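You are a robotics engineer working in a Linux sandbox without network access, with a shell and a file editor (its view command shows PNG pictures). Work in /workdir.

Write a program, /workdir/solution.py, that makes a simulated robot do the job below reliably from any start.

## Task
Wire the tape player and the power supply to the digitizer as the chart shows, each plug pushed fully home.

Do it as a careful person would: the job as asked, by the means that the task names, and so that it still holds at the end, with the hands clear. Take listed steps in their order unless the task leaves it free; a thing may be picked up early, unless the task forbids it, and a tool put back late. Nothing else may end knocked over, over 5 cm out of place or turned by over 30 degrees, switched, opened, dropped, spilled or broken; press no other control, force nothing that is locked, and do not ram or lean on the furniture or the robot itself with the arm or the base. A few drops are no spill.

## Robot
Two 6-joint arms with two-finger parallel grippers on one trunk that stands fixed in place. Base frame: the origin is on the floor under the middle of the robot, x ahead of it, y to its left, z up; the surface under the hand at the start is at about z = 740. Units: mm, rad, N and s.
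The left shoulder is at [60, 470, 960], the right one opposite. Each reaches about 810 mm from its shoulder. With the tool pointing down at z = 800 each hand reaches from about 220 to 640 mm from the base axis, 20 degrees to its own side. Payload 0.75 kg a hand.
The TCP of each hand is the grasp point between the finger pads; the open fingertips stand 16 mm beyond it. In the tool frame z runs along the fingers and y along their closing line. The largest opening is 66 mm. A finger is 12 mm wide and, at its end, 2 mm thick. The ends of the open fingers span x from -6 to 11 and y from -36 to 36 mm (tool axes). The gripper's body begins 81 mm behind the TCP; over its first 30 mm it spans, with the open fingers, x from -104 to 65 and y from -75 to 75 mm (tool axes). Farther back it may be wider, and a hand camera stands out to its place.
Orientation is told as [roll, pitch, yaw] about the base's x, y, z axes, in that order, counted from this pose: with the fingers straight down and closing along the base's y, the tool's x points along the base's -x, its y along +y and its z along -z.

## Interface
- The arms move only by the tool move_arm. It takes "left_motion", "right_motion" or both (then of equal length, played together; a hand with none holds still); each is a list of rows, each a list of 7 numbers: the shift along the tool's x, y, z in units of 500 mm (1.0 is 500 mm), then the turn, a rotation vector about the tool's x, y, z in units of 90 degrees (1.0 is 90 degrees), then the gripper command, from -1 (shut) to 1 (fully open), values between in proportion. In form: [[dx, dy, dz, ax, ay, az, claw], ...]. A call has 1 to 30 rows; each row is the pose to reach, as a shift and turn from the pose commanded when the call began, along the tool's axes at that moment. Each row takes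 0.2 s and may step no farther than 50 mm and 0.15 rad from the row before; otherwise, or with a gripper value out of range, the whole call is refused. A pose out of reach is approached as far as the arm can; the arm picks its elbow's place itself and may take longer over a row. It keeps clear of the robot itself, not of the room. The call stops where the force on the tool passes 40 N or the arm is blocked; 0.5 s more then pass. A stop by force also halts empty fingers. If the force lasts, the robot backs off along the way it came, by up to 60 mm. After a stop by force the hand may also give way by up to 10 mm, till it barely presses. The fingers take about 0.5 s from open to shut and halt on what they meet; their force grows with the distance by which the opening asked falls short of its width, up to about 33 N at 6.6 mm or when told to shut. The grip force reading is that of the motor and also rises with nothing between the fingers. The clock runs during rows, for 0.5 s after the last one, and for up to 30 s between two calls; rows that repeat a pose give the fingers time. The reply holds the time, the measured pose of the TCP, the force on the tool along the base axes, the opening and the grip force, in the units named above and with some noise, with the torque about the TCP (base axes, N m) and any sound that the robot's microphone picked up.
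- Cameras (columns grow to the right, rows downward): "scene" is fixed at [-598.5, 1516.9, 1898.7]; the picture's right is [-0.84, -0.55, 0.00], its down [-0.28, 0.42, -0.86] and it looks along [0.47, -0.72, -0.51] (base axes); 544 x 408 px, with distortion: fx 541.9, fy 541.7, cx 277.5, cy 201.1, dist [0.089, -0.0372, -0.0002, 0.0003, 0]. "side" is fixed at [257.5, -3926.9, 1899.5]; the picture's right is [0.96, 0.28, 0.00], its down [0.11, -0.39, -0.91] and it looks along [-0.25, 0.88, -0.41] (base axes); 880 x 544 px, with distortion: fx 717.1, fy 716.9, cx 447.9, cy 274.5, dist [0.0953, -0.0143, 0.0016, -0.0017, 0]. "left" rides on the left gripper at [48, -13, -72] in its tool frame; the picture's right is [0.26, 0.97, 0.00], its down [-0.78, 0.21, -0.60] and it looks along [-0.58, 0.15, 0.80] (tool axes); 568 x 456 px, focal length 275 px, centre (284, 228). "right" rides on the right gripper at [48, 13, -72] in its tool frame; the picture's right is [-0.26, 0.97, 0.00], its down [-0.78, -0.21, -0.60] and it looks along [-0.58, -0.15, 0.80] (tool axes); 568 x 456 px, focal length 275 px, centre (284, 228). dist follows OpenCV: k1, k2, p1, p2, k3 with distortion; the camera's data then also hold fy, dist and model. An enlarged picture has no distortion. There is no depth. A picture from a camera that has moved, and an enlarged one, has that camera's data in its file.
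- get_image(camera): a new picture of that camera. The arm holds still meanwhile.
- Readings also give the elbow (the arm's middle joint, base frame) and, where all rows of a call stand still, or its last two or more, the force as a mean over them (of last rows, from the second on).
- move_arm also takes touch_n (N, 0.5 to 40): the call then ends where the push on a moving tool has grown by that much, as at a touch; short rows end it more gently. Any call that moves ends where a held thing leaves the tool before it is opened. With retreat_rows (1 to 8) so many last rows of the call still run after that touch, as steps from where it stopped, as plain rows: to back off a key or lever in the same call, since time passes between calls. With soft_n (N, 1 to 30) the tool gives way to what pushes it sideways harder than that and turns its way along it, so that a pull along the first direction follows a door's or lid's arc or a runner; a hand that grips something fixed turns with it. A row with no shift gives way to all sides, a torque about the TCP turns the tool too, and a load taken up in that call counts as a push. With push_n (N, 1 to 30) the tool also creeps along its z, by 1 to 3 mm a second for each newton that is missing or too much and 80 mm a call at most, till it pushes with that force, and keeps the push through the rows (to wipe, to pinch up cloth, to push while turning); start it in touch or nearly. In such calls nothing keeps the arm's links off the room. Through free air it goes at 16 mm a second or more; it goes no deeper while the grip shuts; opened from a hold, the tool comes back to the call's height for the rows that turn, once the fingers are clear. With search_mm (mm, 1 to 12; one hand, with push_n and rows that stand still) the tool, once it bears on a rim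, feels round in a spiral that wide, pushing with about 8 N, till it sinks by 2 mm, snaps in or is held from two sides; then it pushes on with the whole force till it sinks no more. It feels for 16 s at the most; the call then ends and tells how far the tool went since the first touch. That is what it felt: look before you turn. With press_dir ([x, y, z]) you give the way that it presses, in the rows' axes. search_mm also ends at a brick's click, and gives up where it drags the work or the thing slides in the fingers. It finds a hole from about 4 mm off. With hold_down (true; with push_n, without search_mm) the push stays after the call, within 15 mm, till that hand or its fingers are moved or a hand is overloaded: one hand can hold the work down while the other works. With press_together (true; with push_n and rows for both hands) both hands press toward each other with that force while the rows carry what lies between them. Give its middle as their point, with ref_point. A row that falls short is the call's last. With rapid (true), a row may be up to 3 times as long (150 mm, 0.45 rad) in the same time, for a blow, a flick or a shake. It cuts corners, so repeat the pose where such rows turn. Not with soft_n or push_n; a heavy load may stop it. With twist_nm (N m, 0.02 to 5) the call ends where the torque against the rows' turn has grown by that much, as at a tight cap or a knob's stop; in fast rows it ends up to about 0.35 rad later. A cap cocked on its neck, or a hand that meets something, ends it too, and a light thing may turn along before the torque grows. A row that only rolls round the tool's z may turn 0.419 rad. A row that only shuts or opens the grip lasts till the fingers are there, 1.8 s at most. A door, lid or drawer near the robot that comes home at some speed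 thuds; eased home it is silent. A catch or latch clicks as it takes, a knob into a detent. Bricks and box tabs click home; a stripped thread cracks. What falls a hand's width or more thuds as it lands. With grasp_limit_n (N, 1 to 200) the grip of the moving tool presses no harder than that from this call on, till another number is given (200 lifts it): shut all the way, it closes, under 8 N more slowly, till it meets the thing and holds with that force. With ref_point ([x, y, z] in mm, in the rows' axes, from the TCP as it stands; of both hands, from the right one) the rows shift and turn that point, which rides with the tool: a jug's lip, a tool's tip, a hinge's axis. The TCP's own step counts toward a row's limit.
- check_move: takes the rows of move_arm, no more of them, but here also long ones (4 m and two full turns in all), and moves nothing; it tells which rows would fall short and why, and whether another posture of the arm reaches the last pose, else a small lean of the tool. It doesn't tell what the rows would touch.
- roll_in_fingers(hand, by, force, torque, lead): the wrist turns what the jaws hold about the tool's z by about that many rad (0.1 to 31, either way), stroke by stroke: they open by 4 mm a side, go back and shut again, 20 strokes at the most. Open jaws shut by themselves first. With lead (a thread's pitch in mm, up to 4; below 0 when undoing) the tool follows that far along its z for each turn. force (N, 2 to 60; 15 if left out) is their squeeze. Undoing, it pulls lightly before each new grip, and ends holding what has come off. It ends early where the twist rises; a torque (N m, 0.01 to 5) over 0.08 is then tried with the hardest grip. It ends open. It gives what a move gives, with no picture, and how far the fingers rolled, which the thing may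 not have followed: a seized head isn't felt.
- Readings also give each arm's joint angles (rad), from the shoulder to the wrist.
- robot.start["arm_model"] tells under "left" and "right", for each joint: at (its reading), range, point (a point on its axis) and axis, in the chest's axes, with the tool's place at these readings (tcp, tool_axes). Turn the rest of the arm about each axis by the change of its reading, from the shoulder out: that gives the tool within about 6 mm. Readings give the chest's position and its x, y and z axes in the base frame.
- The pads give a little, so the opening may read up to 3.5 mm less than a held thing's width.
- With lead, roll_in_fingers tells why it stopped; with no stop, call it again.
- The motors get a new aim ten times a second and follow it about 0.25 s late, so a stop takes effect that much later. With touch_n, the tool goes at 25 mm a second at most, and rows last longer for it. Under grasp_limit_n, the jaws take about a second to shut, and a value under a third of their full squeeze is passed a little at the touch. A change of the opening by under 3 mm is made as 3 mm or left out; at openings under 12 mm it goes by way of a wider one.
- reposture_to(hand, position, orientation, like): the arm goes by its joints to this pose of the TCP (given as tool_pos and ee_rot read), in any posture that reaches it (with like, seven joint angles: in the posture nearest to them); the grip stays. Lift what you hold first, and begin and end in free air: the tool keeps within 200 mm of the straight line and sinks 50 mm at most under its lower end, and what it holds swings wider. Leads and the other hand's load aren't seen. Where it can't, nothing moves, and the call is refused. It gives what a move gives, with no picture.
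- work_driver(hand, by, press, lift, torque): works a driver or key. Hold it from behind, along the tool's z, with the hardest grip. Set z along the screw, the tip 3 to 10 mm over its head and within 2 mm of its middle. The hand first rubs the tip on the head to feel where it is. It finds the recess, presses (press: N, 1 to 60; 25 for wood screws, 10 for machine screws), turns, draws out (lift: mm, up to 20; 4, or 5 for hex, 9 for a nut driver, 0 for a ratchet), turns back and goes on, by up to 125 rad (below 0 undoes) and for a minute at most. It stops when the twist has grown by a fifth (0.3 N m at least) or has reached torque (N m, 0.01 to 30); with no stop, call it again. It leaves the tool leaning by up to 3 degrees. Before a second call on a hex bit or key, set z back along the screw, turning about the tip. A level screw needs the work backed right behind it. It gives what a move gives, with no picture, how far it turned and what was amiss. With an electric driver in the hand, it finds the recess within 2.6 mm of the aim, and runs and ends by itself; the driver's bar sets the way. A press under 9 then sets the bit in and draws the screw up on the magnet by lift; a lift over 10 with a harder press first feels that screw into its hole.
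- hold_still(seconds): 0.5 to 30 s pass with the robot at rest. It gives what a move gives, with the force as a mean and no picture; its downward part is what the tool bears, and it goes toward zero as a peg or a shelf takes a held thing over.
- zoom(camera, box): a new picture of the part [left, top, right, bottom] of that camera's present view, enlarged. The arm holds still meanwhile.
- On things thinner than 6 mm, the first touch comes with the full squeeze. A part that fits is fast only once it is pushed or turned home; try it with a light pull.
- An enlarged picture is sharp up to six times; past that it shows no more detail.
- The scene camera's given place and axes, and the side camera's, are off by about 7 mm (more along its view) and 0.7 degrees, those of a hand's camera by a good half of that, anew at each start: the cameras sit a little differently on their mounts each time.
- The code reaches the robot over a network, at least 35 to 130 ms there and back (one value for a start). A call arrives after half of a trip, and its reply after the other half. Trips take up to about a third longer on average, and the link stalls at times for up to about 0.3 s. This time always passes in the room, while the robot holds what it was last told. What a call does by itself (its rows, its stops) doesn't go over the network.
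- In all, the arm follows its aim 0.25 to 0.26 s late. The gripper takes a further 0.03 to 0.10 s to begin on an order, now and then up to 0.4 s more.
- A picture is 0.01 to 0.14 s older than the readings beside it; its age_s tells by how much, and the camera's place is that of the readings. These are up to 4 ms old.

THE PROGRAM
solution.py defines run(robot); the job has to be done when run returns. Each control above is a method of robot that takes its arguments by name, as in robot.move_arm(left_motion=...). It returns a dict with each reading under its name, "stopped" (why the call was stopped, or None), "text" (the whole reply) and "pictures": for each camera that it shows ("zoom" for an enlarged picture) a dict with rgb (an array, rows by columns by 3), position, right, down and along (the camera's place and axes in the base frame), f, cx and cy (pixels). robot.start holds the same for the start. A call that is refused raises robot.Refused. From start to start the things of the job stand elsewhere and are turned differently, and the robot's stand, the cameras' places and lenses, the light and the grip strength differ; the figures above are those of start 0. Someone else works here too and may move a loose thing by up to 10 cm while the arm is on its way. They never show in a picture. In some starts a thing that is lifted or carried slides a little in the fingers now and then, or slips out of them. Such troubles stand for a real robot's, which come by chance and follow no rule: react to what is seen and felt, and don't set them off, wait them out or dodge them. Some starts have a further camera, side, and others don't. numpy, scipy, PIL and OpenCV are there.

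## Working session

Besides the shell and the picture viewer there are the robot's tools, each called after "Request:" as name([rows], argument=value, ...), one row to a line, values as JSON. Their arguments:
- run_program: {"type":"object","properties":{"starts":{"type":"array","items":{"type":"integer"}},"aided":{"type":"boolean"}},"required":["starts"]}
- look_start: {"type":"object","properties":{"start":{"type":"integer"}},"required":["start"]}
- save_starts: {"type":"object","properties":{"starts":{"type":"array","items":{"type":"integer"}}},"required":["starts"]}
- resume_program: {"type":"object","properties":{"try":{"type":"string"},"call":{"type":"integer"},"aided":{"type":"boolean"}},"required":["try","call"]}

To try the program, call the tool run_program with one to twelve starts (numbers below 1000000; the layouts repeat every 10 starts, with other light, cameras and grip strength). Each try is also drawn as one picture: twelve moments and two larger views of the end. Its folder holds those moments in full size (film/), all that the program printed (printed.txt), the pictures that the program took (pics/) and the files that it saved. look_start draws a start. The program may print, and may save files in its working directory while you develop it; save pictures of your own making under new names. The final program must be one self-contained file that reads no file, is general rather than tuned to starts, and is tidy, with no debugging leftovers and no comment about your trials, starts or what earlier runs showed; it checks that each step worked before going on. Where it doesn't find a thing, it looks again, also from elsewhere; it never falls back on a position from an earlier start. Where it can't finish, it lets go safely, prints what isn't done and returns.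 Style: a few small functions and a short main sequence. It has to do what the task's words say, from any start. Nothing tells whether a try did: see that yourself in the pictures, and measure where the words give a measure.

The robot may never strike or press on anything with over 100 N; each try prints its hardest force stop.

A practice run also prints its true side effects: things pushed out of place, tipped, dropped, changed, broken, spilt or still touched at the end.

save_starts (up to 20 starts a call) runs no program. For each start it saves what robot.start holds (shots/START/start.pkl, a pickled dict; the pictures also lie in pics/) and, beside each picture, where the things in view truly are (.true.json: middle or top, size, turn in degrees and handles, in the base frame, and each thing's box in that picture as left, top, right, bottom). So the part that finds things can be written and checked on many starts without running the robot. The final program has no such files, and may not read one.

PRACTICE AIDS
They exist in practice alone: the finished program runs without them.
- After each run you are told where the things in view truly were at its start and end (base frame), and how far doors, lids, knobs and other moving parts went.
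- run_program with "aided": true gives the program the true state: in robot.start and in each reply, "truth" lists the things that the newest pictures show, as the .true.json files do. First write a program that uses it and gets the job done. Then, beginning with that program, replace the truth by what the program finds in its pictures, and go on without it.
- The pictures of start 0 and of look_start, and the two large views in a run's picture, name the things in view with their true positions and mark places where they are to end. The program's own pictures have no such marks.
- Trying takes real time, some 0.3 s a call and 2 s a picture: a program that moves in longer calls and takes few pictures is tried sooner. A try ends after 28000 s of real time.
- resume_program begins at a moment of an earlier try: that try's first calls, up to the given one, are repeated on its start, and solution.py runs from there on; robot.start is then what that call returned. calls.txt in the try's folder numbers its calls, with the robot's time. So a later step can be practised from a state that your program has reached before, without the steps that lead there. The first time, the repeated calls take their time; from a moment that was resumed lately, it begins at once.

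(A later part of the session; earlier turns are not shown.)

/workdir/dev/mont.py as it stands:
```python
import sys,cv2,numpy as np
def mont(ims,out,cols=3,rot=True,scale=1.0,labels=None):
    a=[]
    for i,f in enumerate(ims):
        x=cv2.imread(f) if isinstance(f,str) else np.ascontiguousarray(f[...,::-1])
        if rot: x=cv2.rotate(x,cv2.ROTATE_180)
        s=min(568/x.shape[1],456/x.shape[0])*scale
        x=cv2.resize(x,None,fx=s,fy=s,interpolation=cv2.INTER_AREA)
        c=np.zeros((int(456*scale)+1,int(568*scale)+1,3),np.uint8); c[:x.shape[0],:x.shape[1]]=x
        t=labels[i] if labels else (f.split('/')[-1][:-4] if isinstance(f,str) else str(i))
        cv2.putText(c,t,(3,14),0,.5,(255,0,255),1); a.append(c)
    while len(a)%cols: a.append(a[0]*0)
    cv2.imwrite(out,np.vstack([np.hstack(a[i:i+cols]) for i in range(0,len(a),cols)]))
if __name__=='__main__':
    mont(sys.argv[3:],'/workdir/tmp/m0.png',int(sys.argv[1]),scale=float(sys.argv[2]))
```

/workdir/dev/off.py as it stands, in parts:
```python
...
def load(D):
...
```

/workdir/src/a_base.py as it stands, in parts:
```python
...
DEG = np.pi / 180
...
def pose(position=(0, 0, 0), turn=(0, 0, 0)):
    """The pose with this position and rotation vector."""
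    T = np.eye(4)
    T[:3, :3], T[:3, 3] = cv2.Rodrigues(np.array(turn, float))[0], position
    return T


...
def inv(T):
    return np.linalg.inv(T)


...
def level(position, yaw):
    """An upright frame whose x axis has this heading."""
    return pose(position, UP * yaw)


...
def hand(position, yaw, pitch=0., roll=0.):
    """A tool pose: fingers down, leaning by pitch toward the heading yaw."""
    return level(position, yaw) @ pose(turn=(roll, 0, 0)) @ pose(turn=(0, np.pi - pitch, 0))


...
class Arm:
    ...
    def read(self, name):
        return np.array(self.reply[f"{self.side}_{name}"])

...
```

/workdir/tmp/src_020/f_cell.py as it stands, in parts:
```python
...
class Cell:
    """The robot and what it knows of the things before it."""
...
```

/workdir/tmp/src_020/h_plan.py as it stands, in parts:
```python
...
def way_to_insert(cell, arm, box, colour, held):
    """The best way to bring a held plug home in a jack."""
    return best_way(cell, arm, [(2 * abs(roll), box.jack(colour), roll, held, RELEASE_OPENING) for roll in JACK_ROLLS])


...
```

```bash
cd /workdir && cat src/d_plugs.py src/g_survey.py; cat tmp/e11.py; echo ------; cat tmp/e8.py; echo -----; cat tmp/t11.py; cat dev/build.sh dev/resume.py
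```

```text
# ---------------------------------------------------------------- the plugs

PLUG_BODY = [(0, 6.47), (-27.5, 6.47), (-28.2, 5.7), (-28.2, 4.15), (-38.2, 2.92), (-38.2, 2), (-46, 2)]
PHONO_PIN, BARREL_PIN = [(14.2, 0), (14.2, .6), (12.2, 1.6), (0, 1.6)], [(9.5, 0), (9.5, 1.2), (8, 2.55), (0, 2.55)]
MIDDLE = np.array([-14., 0, 0])


class Plug:
    """A plug. Its frame lies in the middle of its body's front, with x along the pin."""

    def __init__(self, colour, frame, pin_shows=True):
        self.colour, self.frame, self.crowded, self.covered = colour, frame, False, False
        pin = (BARREL_PIN if colour == "black" else PHONO_PIN) if pin_shows else [(0, 0)]
        self.profile = np.array(pin + PLUG_BODY, float)
        self.pin = self.profile[0, 0]

    def middle(self):
        return carry(self.frame, MIDDLE)

    def outline(self, eye):
        """The silhouette: lines along the cones of the profile, and arcs of its rims."""
        rows, turns = [], np.linspace(0, 2 * np.pi, 36, endpoint=False)
        outward = np.c_[0 * turns, np.cos(turns), np.sin(turns)]
        sides = unit(np.diff(self.profile[:-2], axis=0))[:, ::-1] * (1, -1)
        for (x, r), (x1, r1), normal in zip(self.profile, self.profile[1:], sides):
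            cosine = (r * normal[1] + (x - eye[0]) * normal[0]) / max(normal[1] * np.hypot(*eye[1:]), 1e-6)
            for sign in (-1, 1) if abs(cosine) < 1 and x - x1 > 1.5 else ():
                turn = heading(eye[1:]) + sign * np.arccos(cosine)
                a, b = ((u, v * np.cos(turn), v * np.sin(turn)) for u, v in ((x, r), (x1, r1)))
                rows += [np.r_[row[:6], .25 if x > 0 else .1] for row in segment(a, b, (UP, UP), 0, 1.2)]
        for (x, r), before, after in zip(self.profile[1:], sides, sides[1:]):
            points = r * outward + (x, 0, 0)
            facing = [((eye - points) * (n[1] * outward + (n[0], 0, 0))).sum(axis=1) > 0 for n in (before, after)]
            rim = np.c_[points, np.cross((1, 0, 0), outward), np.full(len(turns), .25 if x > 0 else .1)]
            if before[0] * after[1] > before[1] * after[0]:
                rows += list(rim[facing[0] != facing[1]][::1 if r > 3.3 else 3])
        rows = np.array(rows)
        ray = rows[:, None, :3] + unit(eye - rows[:, :3])[:, None] * np.arange(1, 30, 1.5)[:, None]
        radius = np.interp(-ray[..., 0], -self.profile[:, 0], self.profile[:, 1], 0, 0)
        rows = rows[(np.hypot(ray[..., 1], ray[..., 2]) > radius - .15).all(axis=1)]
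        return rows[:, :3], rows[:, 3:6], rows[:, 6]

    def fit_in(self, view, guess, play, clear=None):
        """The best fit from near a guess; it is tried farther afield only if it is poor."""
        reach, best = 2 * view.f / np.linalg.norm(guess[:3, 3] - view.camera()[:3, 3]), None
        for shift in ((0, 0, 0), (-1, 0, 0), (1, 0, 0), (0, -1, 0), (0, 1, 0), (-2, 0, 0), (2, 0, 0)):
            fit = Fit(view, self.outline, guess @ pose(shift * play[:3]), play, reach, clear)
            best = fit if best is None or fit.count > best.count else best
            if best.quality > .85:
                break
        return best

    def hull(self):
        turns = np.arange(12) * np.pi / 6
        return np.array([(x, r * np.cos(a), r * np.sin(a)) for x, r in self.profile for a in turns])


def patch(xs, ys):
    return np.array([(x, y, 0) for x in xs for y in ys], float)


def ramp(values, low, high):
    return np.clip((values - low) / (high - low), 0, 1)


# Patches round a plug's middle, and how much its colour there counts for or against a plug.
PLUG_PATTERN = [(patch(range(-11, 13, 3), (-4.5, 4.5)), .7), (patch(range(-36, -15, 2), (0,)), .3),
                (patch(range(-12, 13, 5), (-11, 11)), -.5), (patch(range(-30, -18, 3), (-7, 7)), -.3),
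                (patch(range(19, 27, 2), (-5.5, 5.5)), -.3), (patch((32, 36), range(-6, 7, 3)), -.6)]
CABLE_PATTERN = [(patch(range(-12, 13, 3), (0,)), 1), (patch(range(-10, 11, 4), (-6, 6)), -1)]
BESIDE_PLUG = patch(range(-13, 8, 2), (-14, -12, -10, 10, 12, 14))
ON_PLUG = patch(range(-14, 13, 2), (-2, 0, 2))
BESIDE_CABLE = patch(range(-12, 13, 3), (-15, -12, -9, -7, 7, 9, 12, 15))
PLANK_FRONT, PLANK_BOTTOM, PLANK_TOP = 183., 770., 837.


def lead_colours(rgb, valid):
    """How much each pixel of a picture of the table has each lead's colour, from 0 to 1."""
    r, g, b = np.moveaxis(np.log(rgb + np.float32(4)), -1, 0)
    shades, known = np.dstack([g - 3.5, g - r, g - b]), valid[::4, ::4]
    small = np.clip(shades[::4, ::4] * (60, 150, 150) + 128.5, 0, 255).astype(np.uint8)
    small[~known] = np.median(small[known], axis=0) if known.any() else 0
    table = (cv2.resize(np.float32(cv2.medianBlur(small, 15)), rgb.shape[1::-1]) - 128) / np.float32((60, 150, 150))
    light, cyan, yellow = np.moveaxis(shades - table, -1, 0)
    grey = ramp(cyan - yellow, .04, .13)
    colours = {"black": np.maximum(grey * ramp(-light, 0, .25), ramp(np.minimum(cyan, yellow) - light, .8, 1.2)),
               "yellow": ramp(yellow, .15, .5) * ramp(cyan, -.4, -.2),
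               "white": grey * ramp(light, -.25, -.05),
               "red": ramp(-cyan, .2, .5)}
    return {colour: amount * valid for colour, amount in colours.items()}


class Plan:
    """A view of the table redrawn as seen from above, one pixel a mm, sorted by the leads' colours."""

    def __init__(self, view, table, boxes):
        self.view, self.height = view, table + PLUG_RADIUS
        eye = view.camera()[:3, 3]
        above = eye[2] - self.height
        corners = view.on_level(view.size * np.array([(0, 0), (0, 1), (1, 0), (1, 1)]), self.height)[:, :2]
        self.origin, end = np.clip([corners.min(axis=0), corners.max(axis=0)], eye[:2] - 450, eye[:2] + 450)
        x, y = np.meshgrid(*map(np.arange, self.origin, end + 8))
        self.points = np.dstack([x, y, 0 * x + self.height])
        pixels = view.project(self.points)
        hidden = view.cover([solid for box in boxes for solid in [box.body(1)] + box.plug_bodies()])
        self.valid = sample(view.clear * (1 - hidden), pixels, cv2.INTER_NEAREST) > 0
        self.valid &= np.linalg.norm(self.points - eye, axis=2) < 1.8 * above
        for z in (PLANK_BOTTOM, PLANK_TOP):
            self.valid &= x + (eye[0] - x) * (z - self.height) / above > PLANK_FRONT
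        self.rgb = sample(cv2.GaussianBlur(view.rgb, (0, 0), .3 + view.f / above / 3), pixels)
        self.colours = lead_colours(self.rgb, self.valid)
        self.clutter = np.max(list(self.colours.values()), axis=0)

    def at(self, image, points):
        """The mean of an image over each of these sets of points."""
        pixels = points.reshape(-1, points.shape[-2], 3)[..., :2] - self.origin
        return sample(np.asarray(image, np.float32), pixels).mean(axis=1)

    def sees(self, places, margin):
        return self.at(self.valid, places[:, None] + patch(*[(-margin, 0, margin)] * 2)) > .99

    def match(self, colour, pattern, places, yaws):
        """How well a pattern fits at each of these headings and places, up to 1."""
        scores = 0
        for points, weight in pattern:
            image = np.where(self.valid, self.colours[colour], weight < 0) - np.float32(weight < 0)
            means = [self.at(image, places[:, None] + carry(level((0, 0, 0), yaw), points)) for yaw in yaws]
            scores = scores + weight * (np.array(means) + (weight < 0))
        return scores

    def guesses(self, colour):
        """Frames where the patches of this colour have the shape of a plug, and how well."""
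        thick = cv2.blur(self.colours[colour], (9, 9)) > .6
        count, labels = cv2.connectedComponents(thick.astype(np.uint8))
        yaws = np.arange(0, 360, 6) * DEG
        for places in (self.points[labels == i] for i in range(1, count)):
            scores = self.match(colour, PLUG_PATTERN, places, yaws) if 25 < len(places) < 2500 else np.zeros(1)
            if scores.max() > .55:
                k = scores.max(axis=1).argmax()
                yield level(places[scores[k] > scores.max() - .03].mean(axis=0), yaws[k]) @ pose(-MIDDLE), scores.max()

    def plugs(self, colour, known=()):
        """The plugs of this colour that lie in view; the known ones are also sought by their edges alone."""
        found = []
        for frame, score in [*self.guesses(colour), *((plug.frame, .6) for plug in known)]:
            plug = Plug(colour, frame)
            if any(np.linalg.norm(plug.middle() - other.middle()) < 14 for other in found):
                continue
            fit = plug.fit_in(self.view, frame, spread((3, 2, 2), (1, 4, 6)))
            if fit.count > 35 and fit.quality > max(.55, 1.35 - score):
                middle = carry(fit.pose(), MIDDLE)
                if middle[2] < self.height + 3:
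                    middle = self.view.on_level(self.view.project(middle), self.height)
                around = level(middle, heading(fit.pose()[:3, 0]))
                plug.frame = around @ pose(-MIDDLE)
                plug.crowded = self.at(self.clutter > .7, carry(around, BESIDE_PLUG))[0] > .04
                plug.covered = plug.crowded and self.at(self.colours[colour] < .4, carry(around, ON_PLUG))[0] > .08
                found.append(plug)
        return found

    def is_free(self, frame, beside):
        return self.at(self.clutter > .7, carry(frame, beside))[0] < .03

    def cables(self, colour, plugs):
        """Frames on this colour's cable and on its plugs, x along them, where they lie free enough to be pinched."""
        places, yaws, found = self.points[self.colours[colour] > .7][::2], np.arange(0, 180, 6) * DEG, []
        if 0 < len(places) < 20000:
            scores = self.match(colour, CABLE_PATTERN, places, yaws)
            for j in np.argsort(-scores.max(axis=0))[:(scores.max(axis=0) > .8).sum()]:
                if all(np.linalg.norm(places[j] - other[:3, 3]) > 12 for other in found):
                    found.append(level(places[j], yaws[scores[:, j].argmax()]))
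        found = [frame for frame in found if self.is_free(frame, BESIDE_CABLE)]
        for frame in found:
            frame[:2, 3] = self.view.on_level(self.view.project(frame[:3, 3]), self.height - PLUG_RADIUS + 2)[:2]
        on_plugs = [plug.frame @ pose((x, 0, 0)) for plug in plugs for x in (-7, -16, -25, -34)]
        return found + [frame for frame in on_plugs if self.is_free(frame, BESIDE_PLUG + (2.5, 0, 0))]


# ---------------------------------------------------------------- finding the plugs

def nearness(points, others, width):
    """From 1 down to 0 as points and others lie farther apart on the table."""
    offsets = np.reshape(points, (-1, 1, 3)) - np.reshape(others, (1, -1, 3))
    return np.exp(-(offsets[..., :2] ** 2).sum(axis=2) / width ** 2)


def wonder_about(cell, places, width):
    """Mark the table round these places as worth a look."""
    outside = cell.gaps(cell.places + 40 * UP) > 10
    cell.interest = np.maximum(cell.interest, nearness(cell.places, places, width).max(axis=1) * outside)


def wonder_about_all(cell):
    ends = [carry(box.frame, np.array([-130, y, 0])) for box, y in ((cell.player, 200), (cell.supply, 0))]
    wonder_about(cell, np.linspace(*ends, 20), 160)


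def forget(cell, plugs):
    for plug in plugs:
        cell.plugs.remove(plug)
        wonder_about(cell, plug.middle(), 90)


def observe(cell, view):
    """Bring what is known of the loose plugs and the cables up to date with a view."""
    plan = Plan(view, cell.table, cell.boxes)
    cell.interest[plan.sees(cell.places, 22)] *= .1
    seen = plan.sees(cell.places, 8)
    cell.clutter[seen] = plan.at(plan.clutter > .7, cell.places[:, None] + patch(*[range(-9, 10, 3)] * 2))[seen]
    for colour in plan.colours:
        known, wanted = cell.loose(colour), len(cell.open_boxes(colour))
        found = plan.plugs(colour, known)[:wanted]
        if found: note("saw", colour, [(p.middle()[:2].round(), round(heading(p.frame[:3, 0]) / DEG), "crowded" * int(p.crowded) + "covered" * int(p.covered)) for p in found])
        cell.plugs = [plug for plug in cell.plugs if plug not in known
                      or all(np.linalg.norm(plug.middle() - new.middle()) > 30 for new in found)]
        forget(cell, [plug for plug in cell.loose(colour) if plan.sees(plug.middle()[None], 28)[0]])
        forget(cell, cell.loose(colour)[::-1][wanted - len(found):])
        cell.plugs += found
        unseen = [frame for frame in cell.cables.get(colour, []) if not plan.sees(frame[None, :3, 3], 12)[0]]
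        cell.cables[colour] = unseen + plan.cables(colour, found)


def look_over(cell, point):
    yaw = heading(cell.digitizer.frame[:3, 0]) + cell.rng.uniform(-20, 20) * DEG
    with contextlib.suppress(OutOfReach):
        arm = cell.face(point, 270, yaw, -8 * DEG)
        for part in LOWER_HALVES:
            observe(cell, arm.look(part))


def survey(cell):
    """Look at the table where it is most worth it, till every loose plug is known or all has been seen."""
    while len(cell.plugs) < len(cell.open_jacks()):
        worth = nearness(cell.places[::3], cell.places, 80) @ cell.interest ** 2
        if worth.max() < 2:
            return
        point = cell.places[::3][worth.argmax()]
        cell.interest *= 1 - .3 * nearness(cell.places, point, 120)[:, 0]
        look_over(cell, point)


def look_closely(cell, arm, frame):
    """Look at the place of a grip just before taking it."""
    point = carry(frame, MIDDLE)
    observe(cell, cell.face(point, 205, heading(frame[:3, 0]), 8 * DEG, [arm]).look_at(point, 2))


def gap_at(cell, box, colour):
    """How far the plug in a jack stands out from home, as seen from above; None if there is none."""
    for turn in (0, 30, -30):
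        point = box.jack(colour)[:3, 3]
        view = cell.face(point, 200, heading(box.frame[:3, 0]) + turn * DEG, 12 * DEG).look_at(point, 2)
        clear = view.clear
        jack = box.fit_jack(view.hide(box.plug_bodies()), colour, box.jack(colour), spread((3, 3, 1), (.3, .3, 1.5)))
        if jack.quality < .7:
            note("gap: box unclear", jack.count, jack.quality, fit=jack)
            locate(cell, box)
            continue
        guesses = [jack.pose(), jack.pose() @ pose((-5, 0, 0), (0, -4 * DEG, 0))]
        fits = [Plug(colour, None, pin_shows=False).fit_in(view, guess, spread((2, .4, .4), (1, 2, 2)), clear) for guess in guesses]
        fit = max(fits, key=lambda fit: fit.quality)
        note("gap", box.name, colour, jack.count, jack.quality, fit.count, fit.quality, twist(inv(jack.pose()) @ fit.pose()) / spread(1, 1), fit=fit)
        if fit.quality > .5:
            return -(inv(jack.pose()) @ fit.pose())[0, 3]
    return None


def true_state(arm, plug):
    tr = [t for t in arm.reply.get("truth", []) if t["name"] == plug.colour + " plug"]
    return min(tr, key=lambda t: np.linalg.norm(t["centre"] - arm.tool()[:3, 3]))["tilt"] - 90 if tr else None


class Ins(Insertion):
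    def push(self, shift, *steps, **options):
        R, point = self.jack[:3, :3], carry(self.held, np.array([3, 0, 0]))
        return self.arm.send([self.arm.lead(R @ shift * max(part, .001), R @ (p, 0, -d), point) for part, p, d in steps], **options)

    def enter(self, depth):
        if not self.line_up((0, 0)): return False
        for k in range(5):
            x, y, z = self.tip()
            if x > depth - 1.2: return True
            self.push((depth - x, -y, -z) if x < -1.2 or x > 2 else (1.2, -y, -z), (0, 0, 0), (0, 0, 0), (.5, 1, 0), (1, 2, 0), (1, 2, 0))
            self.look()
        return self.tip()[0] > 2


def experiment(cell, arm, held):
    box, plug, roll = cell.boxes[BOX], Plug(COLOUR, None), ROLL * DEG
    ins = Ins(arm, plug, held, box, roll)
    def regrip():
        depth = min(ins.tip()[0], plug.pin - 1.5)
        arm.grip(20)
        ins.held = hold(PITCH * DEG) @ pose((-FORWARD, 0, 0))
        arm.settle(ins.tool_for(depth), PAD, .8, 4)
        arm.grip(0)
        ins.held = look_in_hand(arm, plug, ins.held)
        ins.look(True)
    def out():
        for force in (4, 8, 11, 14, 17, 20):
            ins.push((-1, 0, 0), *[(1, -force, -2)] * 3)
            if ins.tip()[0] < plug.pin - 7: break
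        if ins.tip()[0] > -3: ins.push((-ins.tip()[0] - 5, 0, 0), *[(1, -2, 0)] * 3)
        arm.glide(ins.tool_for(-6), stride=4)
        ins.held = look_in_hand(arm, plug, ins.held)
        box.find_in(arm.look_at(box.jack(plug.colour)[:3, 3], 1.2).hide([carry(arm.tool() @ ins.held, plug.hull())]))
        ins.jack = box.jack(plug.colour)
    ins.enter(4)
    for _ in range(2): ins.push((2, 0, 0), *[(1, 6, 0)] * 3)
    ins.look(True); regrip(); out()
    for start, D, P, brake in TRIALS:
        note("TRIAL", start, D, P, brake)
        if not ins.enter(start): continue
        box.shoved, heard, res = 0, len(arm.heard), [f"{ins.tip()[0]:.1f}"]
        for again in range(2):
            x = max(1, plug.pin - 2.5 - ins.tip()[0])
            ins.push((x, 0, -.3), (0, 0, D), (0, 0, D), (1, P, D), (1, brake, D), (1, 4, D / 2), (1, 4, 0), rapid=True)
            ins.look(True); res.append(f"{ins.tip()[0]:.1f}/{box.shoved:.1f}/{true_state(arm, plug)}")
            if "snap" in arm.heard[heard:] or box.shoved > 8: break
        note("result", "snap" in arm.heard[heard:], *res)
        regrip(); out()
------


def true_state(arm, plug):
    tr = [t for t in arm.reply.get("truth", []) if t["name"] == plug.colour + " plug"]
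    return min(tr, key=lambda t: np.linalg.norm(t["centre"] - arm.tool()[:3, 3]))["tilt"] - 90 if tr else None


class Ins(Insertion):
    dip = 0
    def tool_for(self, depth, aim=(0, 0)):
        return rolled(self.jack @ pose((depth, *aim), (0, self.dip, 0)) @ pose((-self.plug.pin, 0, 0)), self.roll) @ inv(self.held)

    def push(self, *steps):
        R, point = self.jack[:3, :3], carry(self.held, np.array([5, 0, 0]))
        return self.arm.send([self.arm.lead(R @ (x, 0, z), R @ (p, 0, -d), point) for x, z, p, d in steps])


def experiment(cell, arm, held):
    box, plug, roll = cell.boxes[BOX], Plug(COLOUR, None), ROLL * DEG
    ins = Ins(arm, plug, held, box, roll)
    def regrip():
        ins.dip = 0
        depth = min(ins.tip()[0], plug.pin - .5)
        arm.grip(20)
        ins.held = hold(PITCH * DEG) @ pose((-FORWARD, 0, 0))
        arm.settle(ins.tool_for(depth), PAD, .8, 4)
        arm.grip(0)
        ins.held = look_in_hand(arm, plug, ins.held)
        ins.look(True)
        note("result regrip", twist(inv(hold(PITCH * DEG)) @ ins.held) / spread(1, 1), ins.tip())
    for k, (dip, sink, P, D) in enumerate(TRIALS):
        note("TRIAL", dip, sink, P, D)
        ins.dip = dip * DEG
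        arm.glide(ins.tool_for(-6), stride=4)
        for aim in AIMS[:3]:
            ins.line_up(aim)
            x = 5 - ins.tip()[0]
            ins.push(*[(max(x * a, .01), 0, 4 * a, 0) for a in (0, 0, .3, .6, 1, 1, 1)])
            ins.look()
            if ins.tip()[0] > 1.8: break
            arm.glide(ins.tool_for(-6), stride=4)
        else:
            continue
        box.shoved, heard, out = 0, len(arm.heard), []
        def say():
            ins.look(True); out.append(f"{ins.tip()[0]:.1f}/{box.shoved:.1f}/{true_state(arm, plug)}")
        for _ in range(2):
            ins.push(*[(max(.5, min(2.5, .55 * plug.pin - ins.tip()[0])), 0, 6, 0)] * 3)
        say()
        x = max(1, .75 * plug.pin - ins.tip()[0])
        ins.push((x / 2, -sink / 2, 7, D), (x, -sink, (7 + P) / 2, D), (x, -sink, P, D), (x, -sink, P, D), (x, -sink, 6, D / 2), (x, -sink, 4, 0), (x, -sink, 4, 0))
        say()
        note("result", "snap" in arm.heard[heard:], *out)
        regrip()
        for force in (4, 8, 11, 14, 17, 20):
            ins.push(*[(-1, 0, -force, 0)] * 3)
            if ins.tip()[0] < plug.pin - 7: break
        if ins.tip()[0] > -3: ins.push(*[(-ins.tip()[0] - 5, 0, -2, 0)] * 3)
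        arm.glide(ins.tool_for(-8), stride=4)
        ins.held = look_in_hand(arm, plug, ins.held)
        box.find_in(arm.look_at(box.jack(plug.colour)[:3, 3], 1.2).hide([carry(arm.tool() @ ins.held, plug.hull())]))
        ins.jack = box.jack(plug.colour)
-----
exec(open('/workdir/dev/off.py').read())
from scipy.spatial.distance import cdist
L=pickle.load(open('/workdir/tmp/layouts.pkl','rb'))
log=pickle.load(open('/workdir/runs/008_start0/log.pkl','rb'))
def parts(arm,q,opening):
    T,joints,_=arm.chain(q)
    fingers=np.vstack([(FINGER_POINTS+(0,opening/2,0))*(1,side,1) for side in (-1,1)])
    links=np.vstack([np.linspace(joints[1],joints[2],6)[2:],np.linspace(joints[2],joints[4],7)[1:]])
    hand_=carry(T,np.vstack([fingers[::2],GRIPPER]))
    return np.vstack([hand_,links]),np.r_[np.zeros(len(hand_)),np.full(len(links),45)]
def apart(A,B): return (cdist(A[0],B[0])-A[1][:,None]-B[1]).min()
print(len(GRIPPER),len(FINGER_POINTS))
for s,T in L.items():
    cell=Cell(types.SimpleNamespace(start=log[0][2]))
    for b in cell.boxes:
        t=[t for t in T if t['name']==b.name][0]; b.frame=level((*t['centre'][:2],740),(t['yaw']+90)*DEG)@pose((-b.depth/2,0,0))
    out=''
    for box,colour in [(cell.digitizer,c) for c in cell.digitizer.jacks]+[(cell.supply,'black')]:
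        ways=ways_to_insert(cell,box,colour); out+=f' | {box.name[0]}{colour[0]}'
        for arm in cell.arms:
            w=cheapest((w[0]+3*abs(p-PITCHES[0]),p,w) for (a,p),w in ways.items() if a is arm)
            if not w or w[0]>5: continue
            A=parts(arm,w[2][2],12); helper=cell.arms[arm is cell.arms[0]]; opts=[]
            for x,y in itertools.product((25,55),np.linspace(-box.width/2+18,box.width/2-18,5)):
                p=carry(box.frame,np.array([x,y,box.height+8.]))
                for turn,pitch,spin in itertools.product((0,-30,30),(20,35,50,65),(0,-60,60)):
                    q=helper.solve(hand(p,heading(p-helper.shoulder)+turn*DEG,pitch*DEG)@pose((0,0,-16),UP*spin*DEG))
                    c=cell.strain(helper,q,0,0)
                    if c<6:
                        d=apart(A,parts(helper,q,0))
                        if d>35: opts.append((c+abs(y-box.jacks[colour])/60+2*max(0,1-(d-35)/40)+abs(turn)/60+abs(spin)/120,x,y,turn,pitch,spin,d))
            o=cheapest(opts); out+=f' {arm.side[0]}:'+('none' if not o else '%.1f(%d,%d t%d p%d s%d d%d)'%o)
    print(s,out,flush=True)
#!/bin/bash
# build.sh [experiment file]  -> solution.py with development hooks
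cd /workdir; cat src/*.py $1 dev/hook.py > solution.py; python3 -m py_compile solution.py && wc -l solution.py; date
"resume.py RUN i exp.py : solution.py that restores the state at call i (a picture) and runs experiment(cell, arm, held)"
import sys,pickle,base64,glob,zlib,os
D,i,exp=f'/workdir/runs/{sys.argv[1]}',int(sys.argv[2]),sys.argv[3]
log=pickle.load(open(D+'/log.pkl','rb')); fits=[f for f in pickle.load(open(D+'/fits.pkl','rb')) if f[0]==i]
start={k:v for k,v in log[0][2].items() if k not in('truth','text')}
start['pictures']={n:{k:v for k,v in p.items() if k!='rgb'} for n,p in start['pictures'].items()}
last={k:v for k,v in [e[2] for e in log[:i+1] if 'left_tool_pos' in e[2]][-1].items() if k not in('truth','pictures')}
rows={s:[e[1][s+'_motion'][-1][6] for e in log[:i+1] if s+'_motion' in e[1]] for s in('left','right')}
st=dict(log[i][3],start=start,last=last,side=log[i][1].get('camera'),rel=fits[0][1] if fits else None,open=[(r[-1]+1)*33 if r else 66 for r in rows.values()])
blob=base64.b64encode(zlib.compress(pickle.dumps(st))).decode()
open('/workdir/tmp/exp_build.py','w').write(open(exp).read()+f'''

def run(robot):
    import pickle, base64, zlib
    st = pickle.loads(zlib.decompress(base64.b64decode("{blob}")))
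    robot.start = st["start"]; _LOG[0] = ("start", {{}}, st["start"])
    cell = Cell(robot)
    for k, (a, (o, m, aim), w) in enumerate(zip(cell.arms, st["arms"], st["open"])):
        a.offset, a.mount, a.stand, a.aim, a.reply, a.opening = o, m, st["stand"], aim, st["last"], round(w)
        if "sag" in st: a.sag = st["sag"][k]
    for b, f, fl in zip(cell.boxes, st["boxes"], st["filled"]): b.frame, b.filled = f, set(fl)
    cell.table = st["table"]
    for c, f, cr in st["plugs"]: cell.plugs.append(Plug(c, f)); cell.plugs[-1].crowded, cell.plugs[-1].covered = cr
    arm = cell.arms[st["side"] == "right"]
    experiment(cell, arm, None if st["rel"] is None else arm.mount @ st["rel"])
''')
os.system('/workdir/dev/build.sh /workdir/tmp/exp_build.py')
```

```bash
cd /workdir && cat dev/hook.py; ls runs runs/028*; for r in runs/02[1-8]*; do echo $r; grep -h "^BOX, COLOUR" $r/*.py 2>/dev/null | cut -c1-200; grep -h "regrip" $r/printed.txt | head -2; done; cat dev/off.py dev/nn.py dev/trace.py
```

```text
# ======== development hooks
import pickle as _pickle, traceback as _tb, zlib as _zlib, time as _time
np.set_printoptions(precision=1, suppress=True, linewidth=220, legacy="1.25")
_LOG, _FITS, _NOTES, _CELLS = [], [], [], []


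def note(*a, fit=None, quiet=False):
    def f(x):
        if isinstance(x, (float, np.floating)): return round(float(x), 2)
        if isinstance(x, (list, tuple)): return type(x)(f(y) for y in x)
        return x
    if fit is not None and fit.count: _FITS.append((len(_LOG) - 1, fit.relative, fit.points, fit.good))
    if not quiet: _NOTES.append(" ".join([f"[{len(_LOG) - 1}]"] + [" ".join(str(f(x)).replace("array", "").split()) for x in a]))


class _Spy:
    def __init__(self, robot):
        self._r, self.start, self.Refused = robot, robot.start, robot.Refused
        _LOG.append(("start", {}, robot.start))

    def __getattr__(self, name):
        def call(**k):
            o = getattr(self._r, name)(**k)
            c = _CELLS[-1] if _CELLS else None
            kept = dict(o, pictures={n: dict(p, rgb=cv2.imencode(".jpg", p["rgb"][..., ::-1], [cv2.IMWRITE_JPEG_QUALITY, 97, cv2.IMWRITE_JPEG_SAMPLING_FACTOR, cv2.IMWRITE_JPEG_SAMPLING_FACTOR_444])[1]) for n, p in (o.get("pictures") or {}).items()})
            _LOG.append((name, k, kept, c and dict(arms=[(a.offset.copy(), a.mount.copy(), a.aim.copy()) for a in c.arms], sag=[a.sag.copy() for a in c.arms], table=c.table, stand=c.arms[0].stand.copy(), boxes=[None if b.frame is None else b.frame.copy() for b in c.boxes], filled=[set(b.filled) for b in c.boxes], plugs=[(p.colour, p.frame, (p.crowded, p.covered)) for p in c.plugs])))
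            if o.get("stopped"): note("!!", name, o.get("stopped"))
            if o.get("heard"): note("heard", o.get("heard"))
            return o
        return call


_cell_init = Cell.__init__
def _init(self, robot):
    _cell_init(self, robot); _CELLS.append(self)
Cell.__init__ = _init
_run = run


def run(robot):
    try:
        _run(_Spy(robot))
    except Exception:
        _NOTES.append(_tb.format_exc()); raise
    finally:
        _pickle.dump(_LOG, open("log.pkl", "wb")); _pickle.dump(_FITS, open("fits.pkl", "wb"))
        open("notes.txt", "w").write("\n".join(_NOTES) + f"\ncpu {_time.process_time():.0f} s, {sum(e[0] in ('zoom', 'get_image') for e in _LOG)} pictures\n")
runs:
002_start0
003_start0
004_start0
005_start0
006_start0
007_start0
008_start0
008_start1
008_start2
008_start3
008_start4
008_start5
008_start6
008_start7
008_start8
008_start9
009_start0
009_start3
010_start17
010_start3
011_start0
012_start0
013_start0
013_start3
013_start9
014_start0
014_start1
014_start3
014_start7
014_start9
015_start1
016_start1
017_start1
018_start1
019_start1
020_start0
020_start1
020_start2
020_start3
020_start4
020_start5
020_start6
020_start7
020_start8
020_start9
021_start8
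022_start8
023_start8
024_start8
025_start8
026_start8
027_start8
028_start8

runs/028_start8:
calls.txt
film
film.png
fits.pkl
log.pkl
notes.txt
pics
printed.txt
solution.py
runs/021_start8
BOX, COLOUR, ROLL, TRIALS = 1, "yellow", 0, [[8,8,8,8],[14,6,6,6],[18,6,6,6],[22,6,6,6],[26,6,6,6],[14,14,6,6],[18,18,6,6],[22,6,6,6]]
runs/022_start8
BOX, COLOUR, ROLL, TRIALS = 1, "yellow", 0, [(0,0),(3,0),(5,0),(7,0),(0,-3),(3,-3),(5,0),(3,0)]
runs/023_start8
BOX, COLOUR, ROLL, TRIALS = 1, "yellow", 0, [(2,1,17,5),(3,1.5,17,7),(0,1,17,5),(3,1.5,20,9),(2,1,17,3),(3,1.5,20,7),(0,1,20,7),(3,1.5,20,5)]
runs/024_start8
BOX, COLOUR, ROLL, PITCH, FORWARD, TRIALS = 1, "yellow", 0, 24, 9, [(0,0,7,0),(0,.5,17,6),(2,1,19,8),(0,.5,19,8),(2,1,21,11),(2,.5,17,5),(0,.5,22,11),(2,.5,19,6)]
runs/025_start8
BOX, COLOUR, ROLL, PITCH, TRIALS = 1, "yellow", 0, 24, [(0,10,0,[7,8,9,10]),(0,10,6,[10,12,14,16]),(0,10,10,[12,14,16,18]),(9,10,7,[10,12,14,16]),(9,10,10,[12,14,16,18]),(9,10,13,[14,16,18,20])]
runs/026_start8
BOX, COLOUR, ROLL, PITCH, TRIALS = 1, "yellow", 0, 24, [(0,50,18,8,-2),(0,50,20,11,-3),(9,50,18,8,-2),(9,50,20,11,-3),(9,50,22,14,-4),(9,50,20,11,-3),(9,35,19,9,-3),(9,35,19,9,-3)]
    regrip(TRIALS[min(k + 1, len(TRIALS) - 1)][0])
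  File "solution.py", line 1653, in regrip
runs/027_start8
BOX, COLOUR, ROLL, PITCH, FORWARD, TRIALS = 1, "yellow", 0, 24, 10, [(3.5,5,20,4),(3.5,7,24,4),(3.5,5,28,-4),(3.5,7,32,-4),(3.5,6,24,4),(3.5,6,28,0),(3.5,8,28,0)]
runs/028_start8
BOX, COLOUR, ROLL, PITCH, FORWARD, TRIALS = 1, "yellow", 0, 24, 0, [(9.5,0,0),(9.5,0,0),(9.5,3,0),(8.5,0,0)]
"offline helpers: load the program and logged views"
import glob,pickle,sys,types,os,time
sys.path.insert(0,'/workdir/dev')
exec('\n'.join(open(f).read() for f in sorted(glob.glob('/workdir/src/*.py'))))
from mont import mont
def note(*a,**k):
    if VERB: print(*a)
VERB=False
def pic(o):
    p=dict(list(o['pictures'].values())[0])
    if p['rgb'].ndim<3: p['rgb']=np.ascontiguousarray(cv2.imdecode(p['rgb'],1)[...,::-1])
    return p
np.set_printoptions(precision=2,suppress=True,linewidth=200)
def load(D):
    D=D if '/' in D else glob.glob(f'/workdir/runs/{D}_*')[0]
    log=pickle.load(open(D+'/log.pkl','rb')); rob=types.SimpleNamespace(start=log[0][2])
    arms=[Arm(rob,s) for s in ('left','right')]; V=[]
    for i,(n,k,o,*rest) in enumerate(log[1:]):
        if 'left_tool_pos' in o:
            for a in arms: a.reply=o
        if n in('get_image','zoom') and k['camera'] in ('left','right'):
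            a=arms[k['camera']=='right']; v=View(a,pic(o)); v.i=i+1; v.truth=o.get('truth'); v.zoom=n=='zoom'; v.tag=rest; V.append(v)
    return log,arms,V
def draw(v,fits=(),mask=True,s=2):
    im=cv2.resize(v.rgb,None,fx=s,fy=s,interpolation=cv2.INTER_CUBIC)
    if mask: cv2.drawContours(im,cv2.findContours(cv2.resize(v.clear,None,fx=s,fy=s),cv2.RETR_LIST,cv2.CHAIN_APPROX_NONE)[0],-1,(0,255,255),1)
    for f in fits:
        if not f.count: continue
        for p,g in zip(v.pixels(carry(f.relative,f.points)),f.good): cv2.circle(im,tuple(np.round((p+.5)*s*4-2).astype(int)),6,(0,255,0) if g else (255,0,255),-1,cv2.LINE_AA,2)
    return im
import json,re
def restore(log,arms,i=-1):
    st=log[i][3]; boxes=make_boxes()
    for a,(o,m,_) in zip(arms,st['arms']): a.offset,a.mount,a.stand=o,m,st.get('stand',np.eye(4))
    for b,f in zip(boxes,st['boxes']): b.frame=f
    return st['table'],boxes
def all_truth(log):
    T=[]
    for e in log:
        for t in e[2].get('truth') or []:
            if not any(u['name']==t['name'] and np.linalg.norm(np.subtract(u['centre'],t['centre']))<3 for u in T): T.append(t)
    return T

def at(D,i,log=None):
    "cell as it was at call i, and the view of that call"
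    log=log or pickle.load(open(D+'/log.pkl','rb')); cell=Cell(types.SimpleNamespace(start=log[0][2])); st=log[i][3]
    for a,(o,m,aim) in zip(cell.arms,st['arms']): a.offset,a.mount,a.stand,a.aim=o,m,st['stand'],aim; a.reply=[e[2] for e in log[:i+1] if 'left_tool_pos' in e[2]][-1]
    for b,f,fl in zip(cell.boxes,st['boxes'],st['filled']): b.frame,b.filled=f,set(fl)
    cell.table=st['table']
    for c,f,cr in st['plugs']: cell.plugs.append(Plug(c,f)); cell.plugs[-1].crowded,cell.plugs[-1].covered=cr if isinstance(cr,tuple) else (False,False)
    return cell,(View(cell.arms[log[i][1]['camera']=='right'],pic(log[i][2])) if log[i][0] in('zoom','get_image') else None)
"compact notes: nn.py RUNDIR [from [to]]"
import sys,re
L=open(sys.argv[1]+'/notes.txt').read().split('\n'); a=int(sys.argv[2]) if len(sys.argv)>2 else 0; b=int(sys.argv[3]) if len(sys.argv)>3 else 1e9
out=[];cur=''
for l in L:
    m=re.match(r'\[(\d+)\] (\S+)(.*)',l)
    if not m: out.append(cur); cur=l[:150]; continue
    i,k,r=int(m[1]),m[2],m[3]
    if not a<=i<=b or k in('saw','STEP'): continue
    num=lambda s:[float(x) for x in re.findall(r'-?\d+\.?\d*(?:e-?\d+)?',s)]
    if k=='tip':
        v=num(r); cur+=f' {v[0]:.1f}'+(f'({v[1]:.0f},{v[2]:.0f})' if max(abs(v[1]),abs(v[2]))>1.3 and v[0]>-6 else '')+(f'<{v[5]:.0f}>' if abs(v[5])>1.6 else '')
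    elif k=='push': v=num(r); cur+=f' p{v[0]:.0f}'+(f'd{v[1]:.0f}' if v[1]>7 else '')+f':{v[2]:.1f}'+(f'({v[3]:.0f},{v[4]:.0f})' if max(abs(v[3]),abs(v[4]))>2 else '')
    elif k=='heard': cur+=r.upper()
    elif k=='roll': cur+=f' roll{num(r)[0]:.0f}'
    elif k=='find':
        v=num(r); cur+=' find'+(f'({v[0]:.0f},{v[1]},{v[2]},d={v[3]:.0f},{v[4]:.0f})' if v[1]<.7 or max(abs(v[3]),abs(v[4]))>3 else '')
    elif k=='gap': v=num(r); cur+=f' gap[{r.split()[0][:3]} {re.search("red|white|yellow|black",r)[0][0]}]{-v[4]:.1f}'+(f'q{v[3]}' if v[3]<.7 else '')
    elif k in('JOB','PULL','calibration','TRIAL'): out.append(cur); cur=f'[{i}] {k} '+re.sub(r'(\d)\.\d*',r'\1',r.replace('746.7','')).strip()
    else: cur+=f' |[{i}] {k}{r[:70]}|'
out.append(cur); print('\n'.join(o for o in out if o))
"trace.py RUN from to box colour : hand position in the jack frame, command lead and force, for each move"
exec(open('/workdir/dev/off.py').read())
np.set_printoptions(precision=1,suppress=True,linewidth=200)
D,a,b,bx,col=sys.argv[1:6]; log=pickle.load(open(D+'/log.pkl','rb')); J=None
for i in range(int(a),int(b)):
    if log[i][0]!='move_arm': continue
    cell,_=at(D,i,log); s='right_motion' in log[i][1]; arm=cell.arms[s]; box=cell.boxes[int(bx)]; arm.aim=log[i+1][3]['arms'][s][2]; arm.sag=log[i][3]['sag'][s]
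    if J is None: J=box.jack(col)
    q=arm.joints(); T=arm.tool(); lead=(arm.aim+arm.offset-q)*1000; mid,band=arm.friction(q)
    tr=[t for t in log[i][2].get('truth',[]) if t['name']==col+' plug']; t=min(tr,key=lambda t:np.linalg.norm(t['centre']-T[:3,3])) if tr else None
    print(i,'tcp',carry(inv(J),T[:3,3]),'cmd',carry(inv(J),arm.tool_at(arm.aim+arm.offset-mid)[:3,3]),'lead-mid',lead-mid*1000,'F',arm.read('force')@J[:3,:3],t and (t['centre'],t['tilt']))
print('band',band*1000,'sag',arm.sag*1000,'dq/dx',np.linalg.solve(arm.chain(q)[2],np.r_[J[:3,0]@T[:3,:3],0,0,0])*1000,'q',q)
Jt=arm.chain(q)[2]; R=J[:3,:3].T@T[:3,:3]; C=R@Jt[:3]@np.diag(1/STIFFNESS)@Jt[:3].T@R.T; print('K',np.linalg.inv(C).round(2).tolist())
```

```bash
cd /workdir && cat > tmp/t15.py <<'E'
exec(open('/workdir/dev/off.py').read())
L=pickle.load(open('/workdir/tmp/layouts.pkl','rb'))
log=pickle.load(open('/workdir/runs/008_start0/log.pkl','rb'))
def along(p,xc=-14.5,zc=5): return inv(hand((xc,0,0),0,p)@pose((-3.2,0,-zc)))
for s,T in L.items():
    cell=Cell(types.SimpleNamespace(start=log[0][2]))
    for b in cell.boxes:
        t=[t for t in T if t['name']==b.name][0]; b.frame=level((*t['centre'][:2],740),(t['yaw']+90)*DEG)@pose((-b.depth/2,0,0))
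    out=''
    for box,colour in [(cell.digitizer,c) for c in cell.digitizer.jacks]+[(cell.supply,'black')]:
        out+=f' | {box.name[0]}{colour[0]}'
        for arm in cell.arms:
            r=[way_to_insert(cell,arm,box,colour,along(p*DEG)) for p in (45,55,62)]
            if any(r): out+=f' {arm.side[0]}:'+'/'.join('-' if not w else '%.0f@%.0f'%(w.cost,w.roll/DEG) for w in r)
    print(s,out,flush=True)
print([t for t in L[8] if 'yellow' in t['name'] or t['name']=='digitizer'])
E
python3 tmp/t15.py; python3 dev/nn.py runs/024_start8; cat tmp/e10.py | head -60
```

```text
0  | dy l:2@0/2@0/2@0 r:2@0/2@0/2@0 | dw l:2@-10/2@-10/3@-10 r:2@0/2@0/2@0 | dr l:3@-30/4@-30/4@-44 r:2@0/2@0/2@0 | db r:2@-10/2@0/2@0 | pb r:2@-10/2@0/2@0
1  | dy l:2@0/2@0/2@-10 r:2@0/2@0/2@0 | dw l:3@-20/3@-20/4@-30 r:2@0/2@0/2@0 | dr l:6@-38/6@-49/- r:2@0/2@0/2@0 | db r:2@-10/2@0/2@0 | pb r:2@0/2@0/2@0
2  | dy l:3@10/3@20/3@20 r:2@0/2@0/2@10 | dw l:3@0/3@10/3@10 r:2@0/2@0/2@0 | dr l:4@-10/4@0/4@0 r:2@0/2@0/2@0 | db r:2@0/2@0/2@0 | pb r:2@-10/3@-20/-
3  | dy l:3@30/3@38/3@30 r:2@20/3@30/4@38 | dw l:3@20/3@30/3@30 r:2@0/2@0/2@10 | dr l:3@10/3@20/3@20 r:2@0/2@0/2@0 | db l:4@-10/4@0/4@0 r:2@0/2@0/2@0 | pb l:6@-49/-/- r:2@-20/3@-30/-
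4  | dy l:3@10/3@20/3@20 r:2@0/2@0/2@0 | dw l:3@0/3@10/3@10 r:2@0/2@0/2@0 | dr l:4@-10/4@0/4@0 r:2@0/2@0/2@0 | db r:2@0/2@0/2@0 | pb r:4@-54/-/-
5  | dy l:4@0/4@30/5@30 r:2@20/3@30/4@44 | dw l:4@0/4@20/5@30 r:2@0/2@10/3@10 | dr l:4@0/5@10/5@20 r:2@0/2@0/2@0 | db l:6@-20/6@0/- r:2@0/2@0/2@0 | pb r:2@0/2@0/2@0
6  | dy l:2@-10/3@-20/3@-20 r:2@0/2@0/2@0 | dw l:4@-30/4@-38/5@-44 r:2@-10/2@0/2@0 | dr l:7@-54/-/- r:2@-10/2@-10/2@0 | db r:3@-20/3@-10/2@0 | pb r:2@0/2@0/2@0
7  | dy l:2@0/2@0/2@0 r:2@0/2@0/2@0 | dw l:3@-20/3@-20/3@-30 r:2@0/2@0/2@0 | dr l:5@-38/6@-44/- r:2@-10/2@0/2@0 | db r:2@-10/2@0/2@0 | pb r:3@-20/2@0/2@0
8  | dy r:2@0/2@0/2@0 | dw r:2@0/2@0/2@0 | dr r:2@0/2@0/2@0 | db r:2@0/2@0/2@0 | pb r:2@-10/3@-20/-
9  | dy l:2@0/2@0/2@0 r:2@0/2@0/2@0 | dw l:3@-10/3@-20/3@-20 r:2@0/2@0/2@0 | dr l:5@-30/5@-38/6@-44 r:2@0/2@0/2@0 | db r:2@-10/2@0/2@0 | pb r:3@-20/2@0/2@0
[{'name': 'yellow lead', 'centre': [447.0, -150.0, 743.0], 'corners': [[337.0, -305.0, 746.0], [556.0, 6.0, 746.0], [556.0, 6.0, 746.0], [337.0, -305.0, 746.0]], 'top_z': 746.0, 'box': [389, 281, 475, 340]}, {'name': 'yellow plug', 'centre': [570.0, 25.0, 746.0], 'size': [13.0, 13.0, 52.0], 'yaw': -35.0, 'tilt': 90, 'foot_top_z': [739.0, 754.0], 'box': [374, 338, 389, 350]}, {'name': 'yellow plug', 'centre': [323.0, -325.0, 746.0], 'size': [13.0, 13.0, 52.0], 'yaw': 144.0, 'tilt': 90, 'foot_top_z': [739.0, 754.0], 'box': [474, 274, 485, 282]}, {'name': 'digitizer', 'centre': [492.0, -325.0, 777.0], 'size': [240.0, 140.0, 75.0], 'yaw': -141.0, 'tilt': 0, 'foot_top_z': [740.0, 815.0], 'box': [370, 237, 469, 299]}]
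[0] TRIAL 0 0 7 0 -5.0 -3.2 1.7 -6.1 -2.6(0,2) 0.3(1,2) -5.4 4.0 7.8 8.1 |[29] result False 7.8/-0.1/0 8.1/0.2/0| 9.0 |[36] result regrip [-9.2 0.2 0.3 0. 0.3 -0.2] [ 9. -0.2 -0.2]| find
[41] TRIAL 0 0 17 6 -5.1 3.7 8.1 SNAP 14.1<2> |[50] result True 8.1/-0.2/1 14.1/2.2/1| 14.2 |[58] result regrip [-8.5 0.3 -0.5 -0. -0. 0.3] [14.2 -0. -0.2]| POP find
[64] TRIAL 2 1 19 8 -7.0 -4.0 4.0 8.4 10.1 |[75] result False 8.4/-0.3/-2 10.1/-0.3/2| 8.9(-1,-5) |[79] result regrip [-9.2 -0.4 -2. -0. 3.8 -2.2] [ 8.9 -1.1 -4.7]| find
[84] TRIAL 0 0 19 8 -5.5 -3.4 1.1 -5.8 -3.3(-0,2) 1.1 -6.1 -3.4 0.6
[112] TRIAL 2 1 21 11 -6.3 -3.6 1.9 7.9 9.4(-0,-2) |[123] result False 7.9/0.3/-1 9.4/0.4/3| 8.7 |[129] result regrip [-9.8 0.1 -1.1 0. -0.3 -1. ] [ 8.7 -0.2 -0.3]| find
[134] TRIAL 2 0 17 5 -6.6 -3.6 3.4 7.7 10.3<10> |[147] result False 7.7/-0.1/-2 10.3/10.4/0| 9.7 |[155] result regrip [-10. -0.1 -2.1 -0. -0.2 -1.8] [ 9.7 -0.2 -0.2]| find
[160] TRIAL 0 0 22 11 -7.4 -3.0 1.2 -6.8 -3.2 4.1 8.3 9.4<13> |[185] result False 8.3/-0.1/0 9.4/12.6/3| 9.0 |[191] result regrip [-9. 0.4 -0.1 0. -0.3 0.7] [ 9. -0.1 -0.2]| find
[196] TRIAL 2 0 19 6 -5.1 3.9 8.0 SNAP 13.9<10> |[205] result True 8.0/0.1/-1 13.9/10.0/1| 14.0 |[210] result regrip [-8.7 0.2 0.2 0. 0.2 -0.5] [14. -0.1 -0.1]| POP find
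cpu 13 s, 78 pictures


def true_state(arm, plug):
    tr = [t for t in arm.reply.get("truth", []) if t["name"] == plug.colour + " plug"]
    return min(tr, key=lambda t: np.linalg.norm(t["centre"] - arm.tool()[:3, 3]))["tilt"] - 90 if tr else None


class Ins(Insertion):
    dip = 0
    def tool_for(self, depth, aim=(0, 0)):
        return rolled(self.jack @ pose((depth, *aim), (0, self.dip, 0)) @ pose((-self.plug.pin, 0, 0)), self.roll) @ inv(self.held)

    def push(self, *steps):
        R, point = self.jack[:3, :3], carry(self.held, np.array([5, 0, 0]))
        return self.arm.send([self.arm.lead(R @ (x, 0, z), R @ (p, self.side * (d > 0), -d), point) for x, z, p, d in steps])


def experiment(cell, arm, held):
    box, plug, roll = cell.boxes[BOX], Plug(COLOUR, None), ROLL * DEG
    ins = Ins(arm, plug, held, box, roll)
    def regrip(FORWARD):
        ins.dip = 0
        depth = min(ins.tip()[0], plug.pin - .5)
        arm.grip(20)
        ins.held = hold(PITCH * DEG) @ pose((-FORWARD, 0, 0))
        arm.settle(ins.tool_for(depth), PAD, .8, 4)
        arm.grip(0)
        ins.held = look_in_hand(arm, plug, ins.held)
        ins.look(True)
        note("result regrip", twist(inv(hold(PITCH * DEG)) @ ins.held) / spread(1, 1), ins.tip())
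    for k, (front, turn, P, D, side) in enumerate(TRIALS):
        dip, sink = 0, .3
        if turn * DEG != ins.roll:
            arm.glide(ins.tool_for(-14), stride=4)
            for ins.roll in np.linspace(ins.roll, turn * DEG, 4)[1:]: arm.glide(ins.tool_for(-14))
            ins.look()
        note("TRIAL", front, turn, P, D, side); ins.side = side
        ins.dip = dip * DEG
        arm.glide(ins.tool_for(-6), stride=4)
        for aim in AIMS[:3]:
            ins.line_up(aim)
            x = 5 - ins.tip()[0]
            ins.push(*[(max(x * a, .01), 0, 4 * a, 0) for a in (0, 0, .3, .6, 1, 1, 1)])
            ins.look()
            if ins.tip()[0] > 1.8: break
            arm.glide(ins.tool_for(-6), stride=4)
        else:
            continue
        box.shoved, heard, out = 0, len(arm.heard), []
        def say():
            ins.look(True); out.append(f"{ins.tip()[0]:.1f}/{box.shoved:.1f}/{true_state(arm, plug)}")
        for _ in range(2):
            ins.push(*[(max(.5, min(2.5, .55 * plug.pin - ins.tip()[0])), 0, 6, 0)] * 3)
        say()
        x = max(1, .75 * plug.pin - ins.tip()[0])
        ins.push((x / 2, -sink / 2, 7, D), (x, -sink, (7 + P) / 2, D), (x, -sink, P, D), (x, -sink, P, D), (x, -sink, 6, D / 2), (x, -sink, 4, 0), (x, -sink, 4, 0))
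        say()
        note("result", "snap" in arm.heard[heard:], *out)
        regrip(TRIALS[min(k + 1, len(TRIALS) - 1)][0])
        for force in (4, 8, 11, 14, 17, 20):
```

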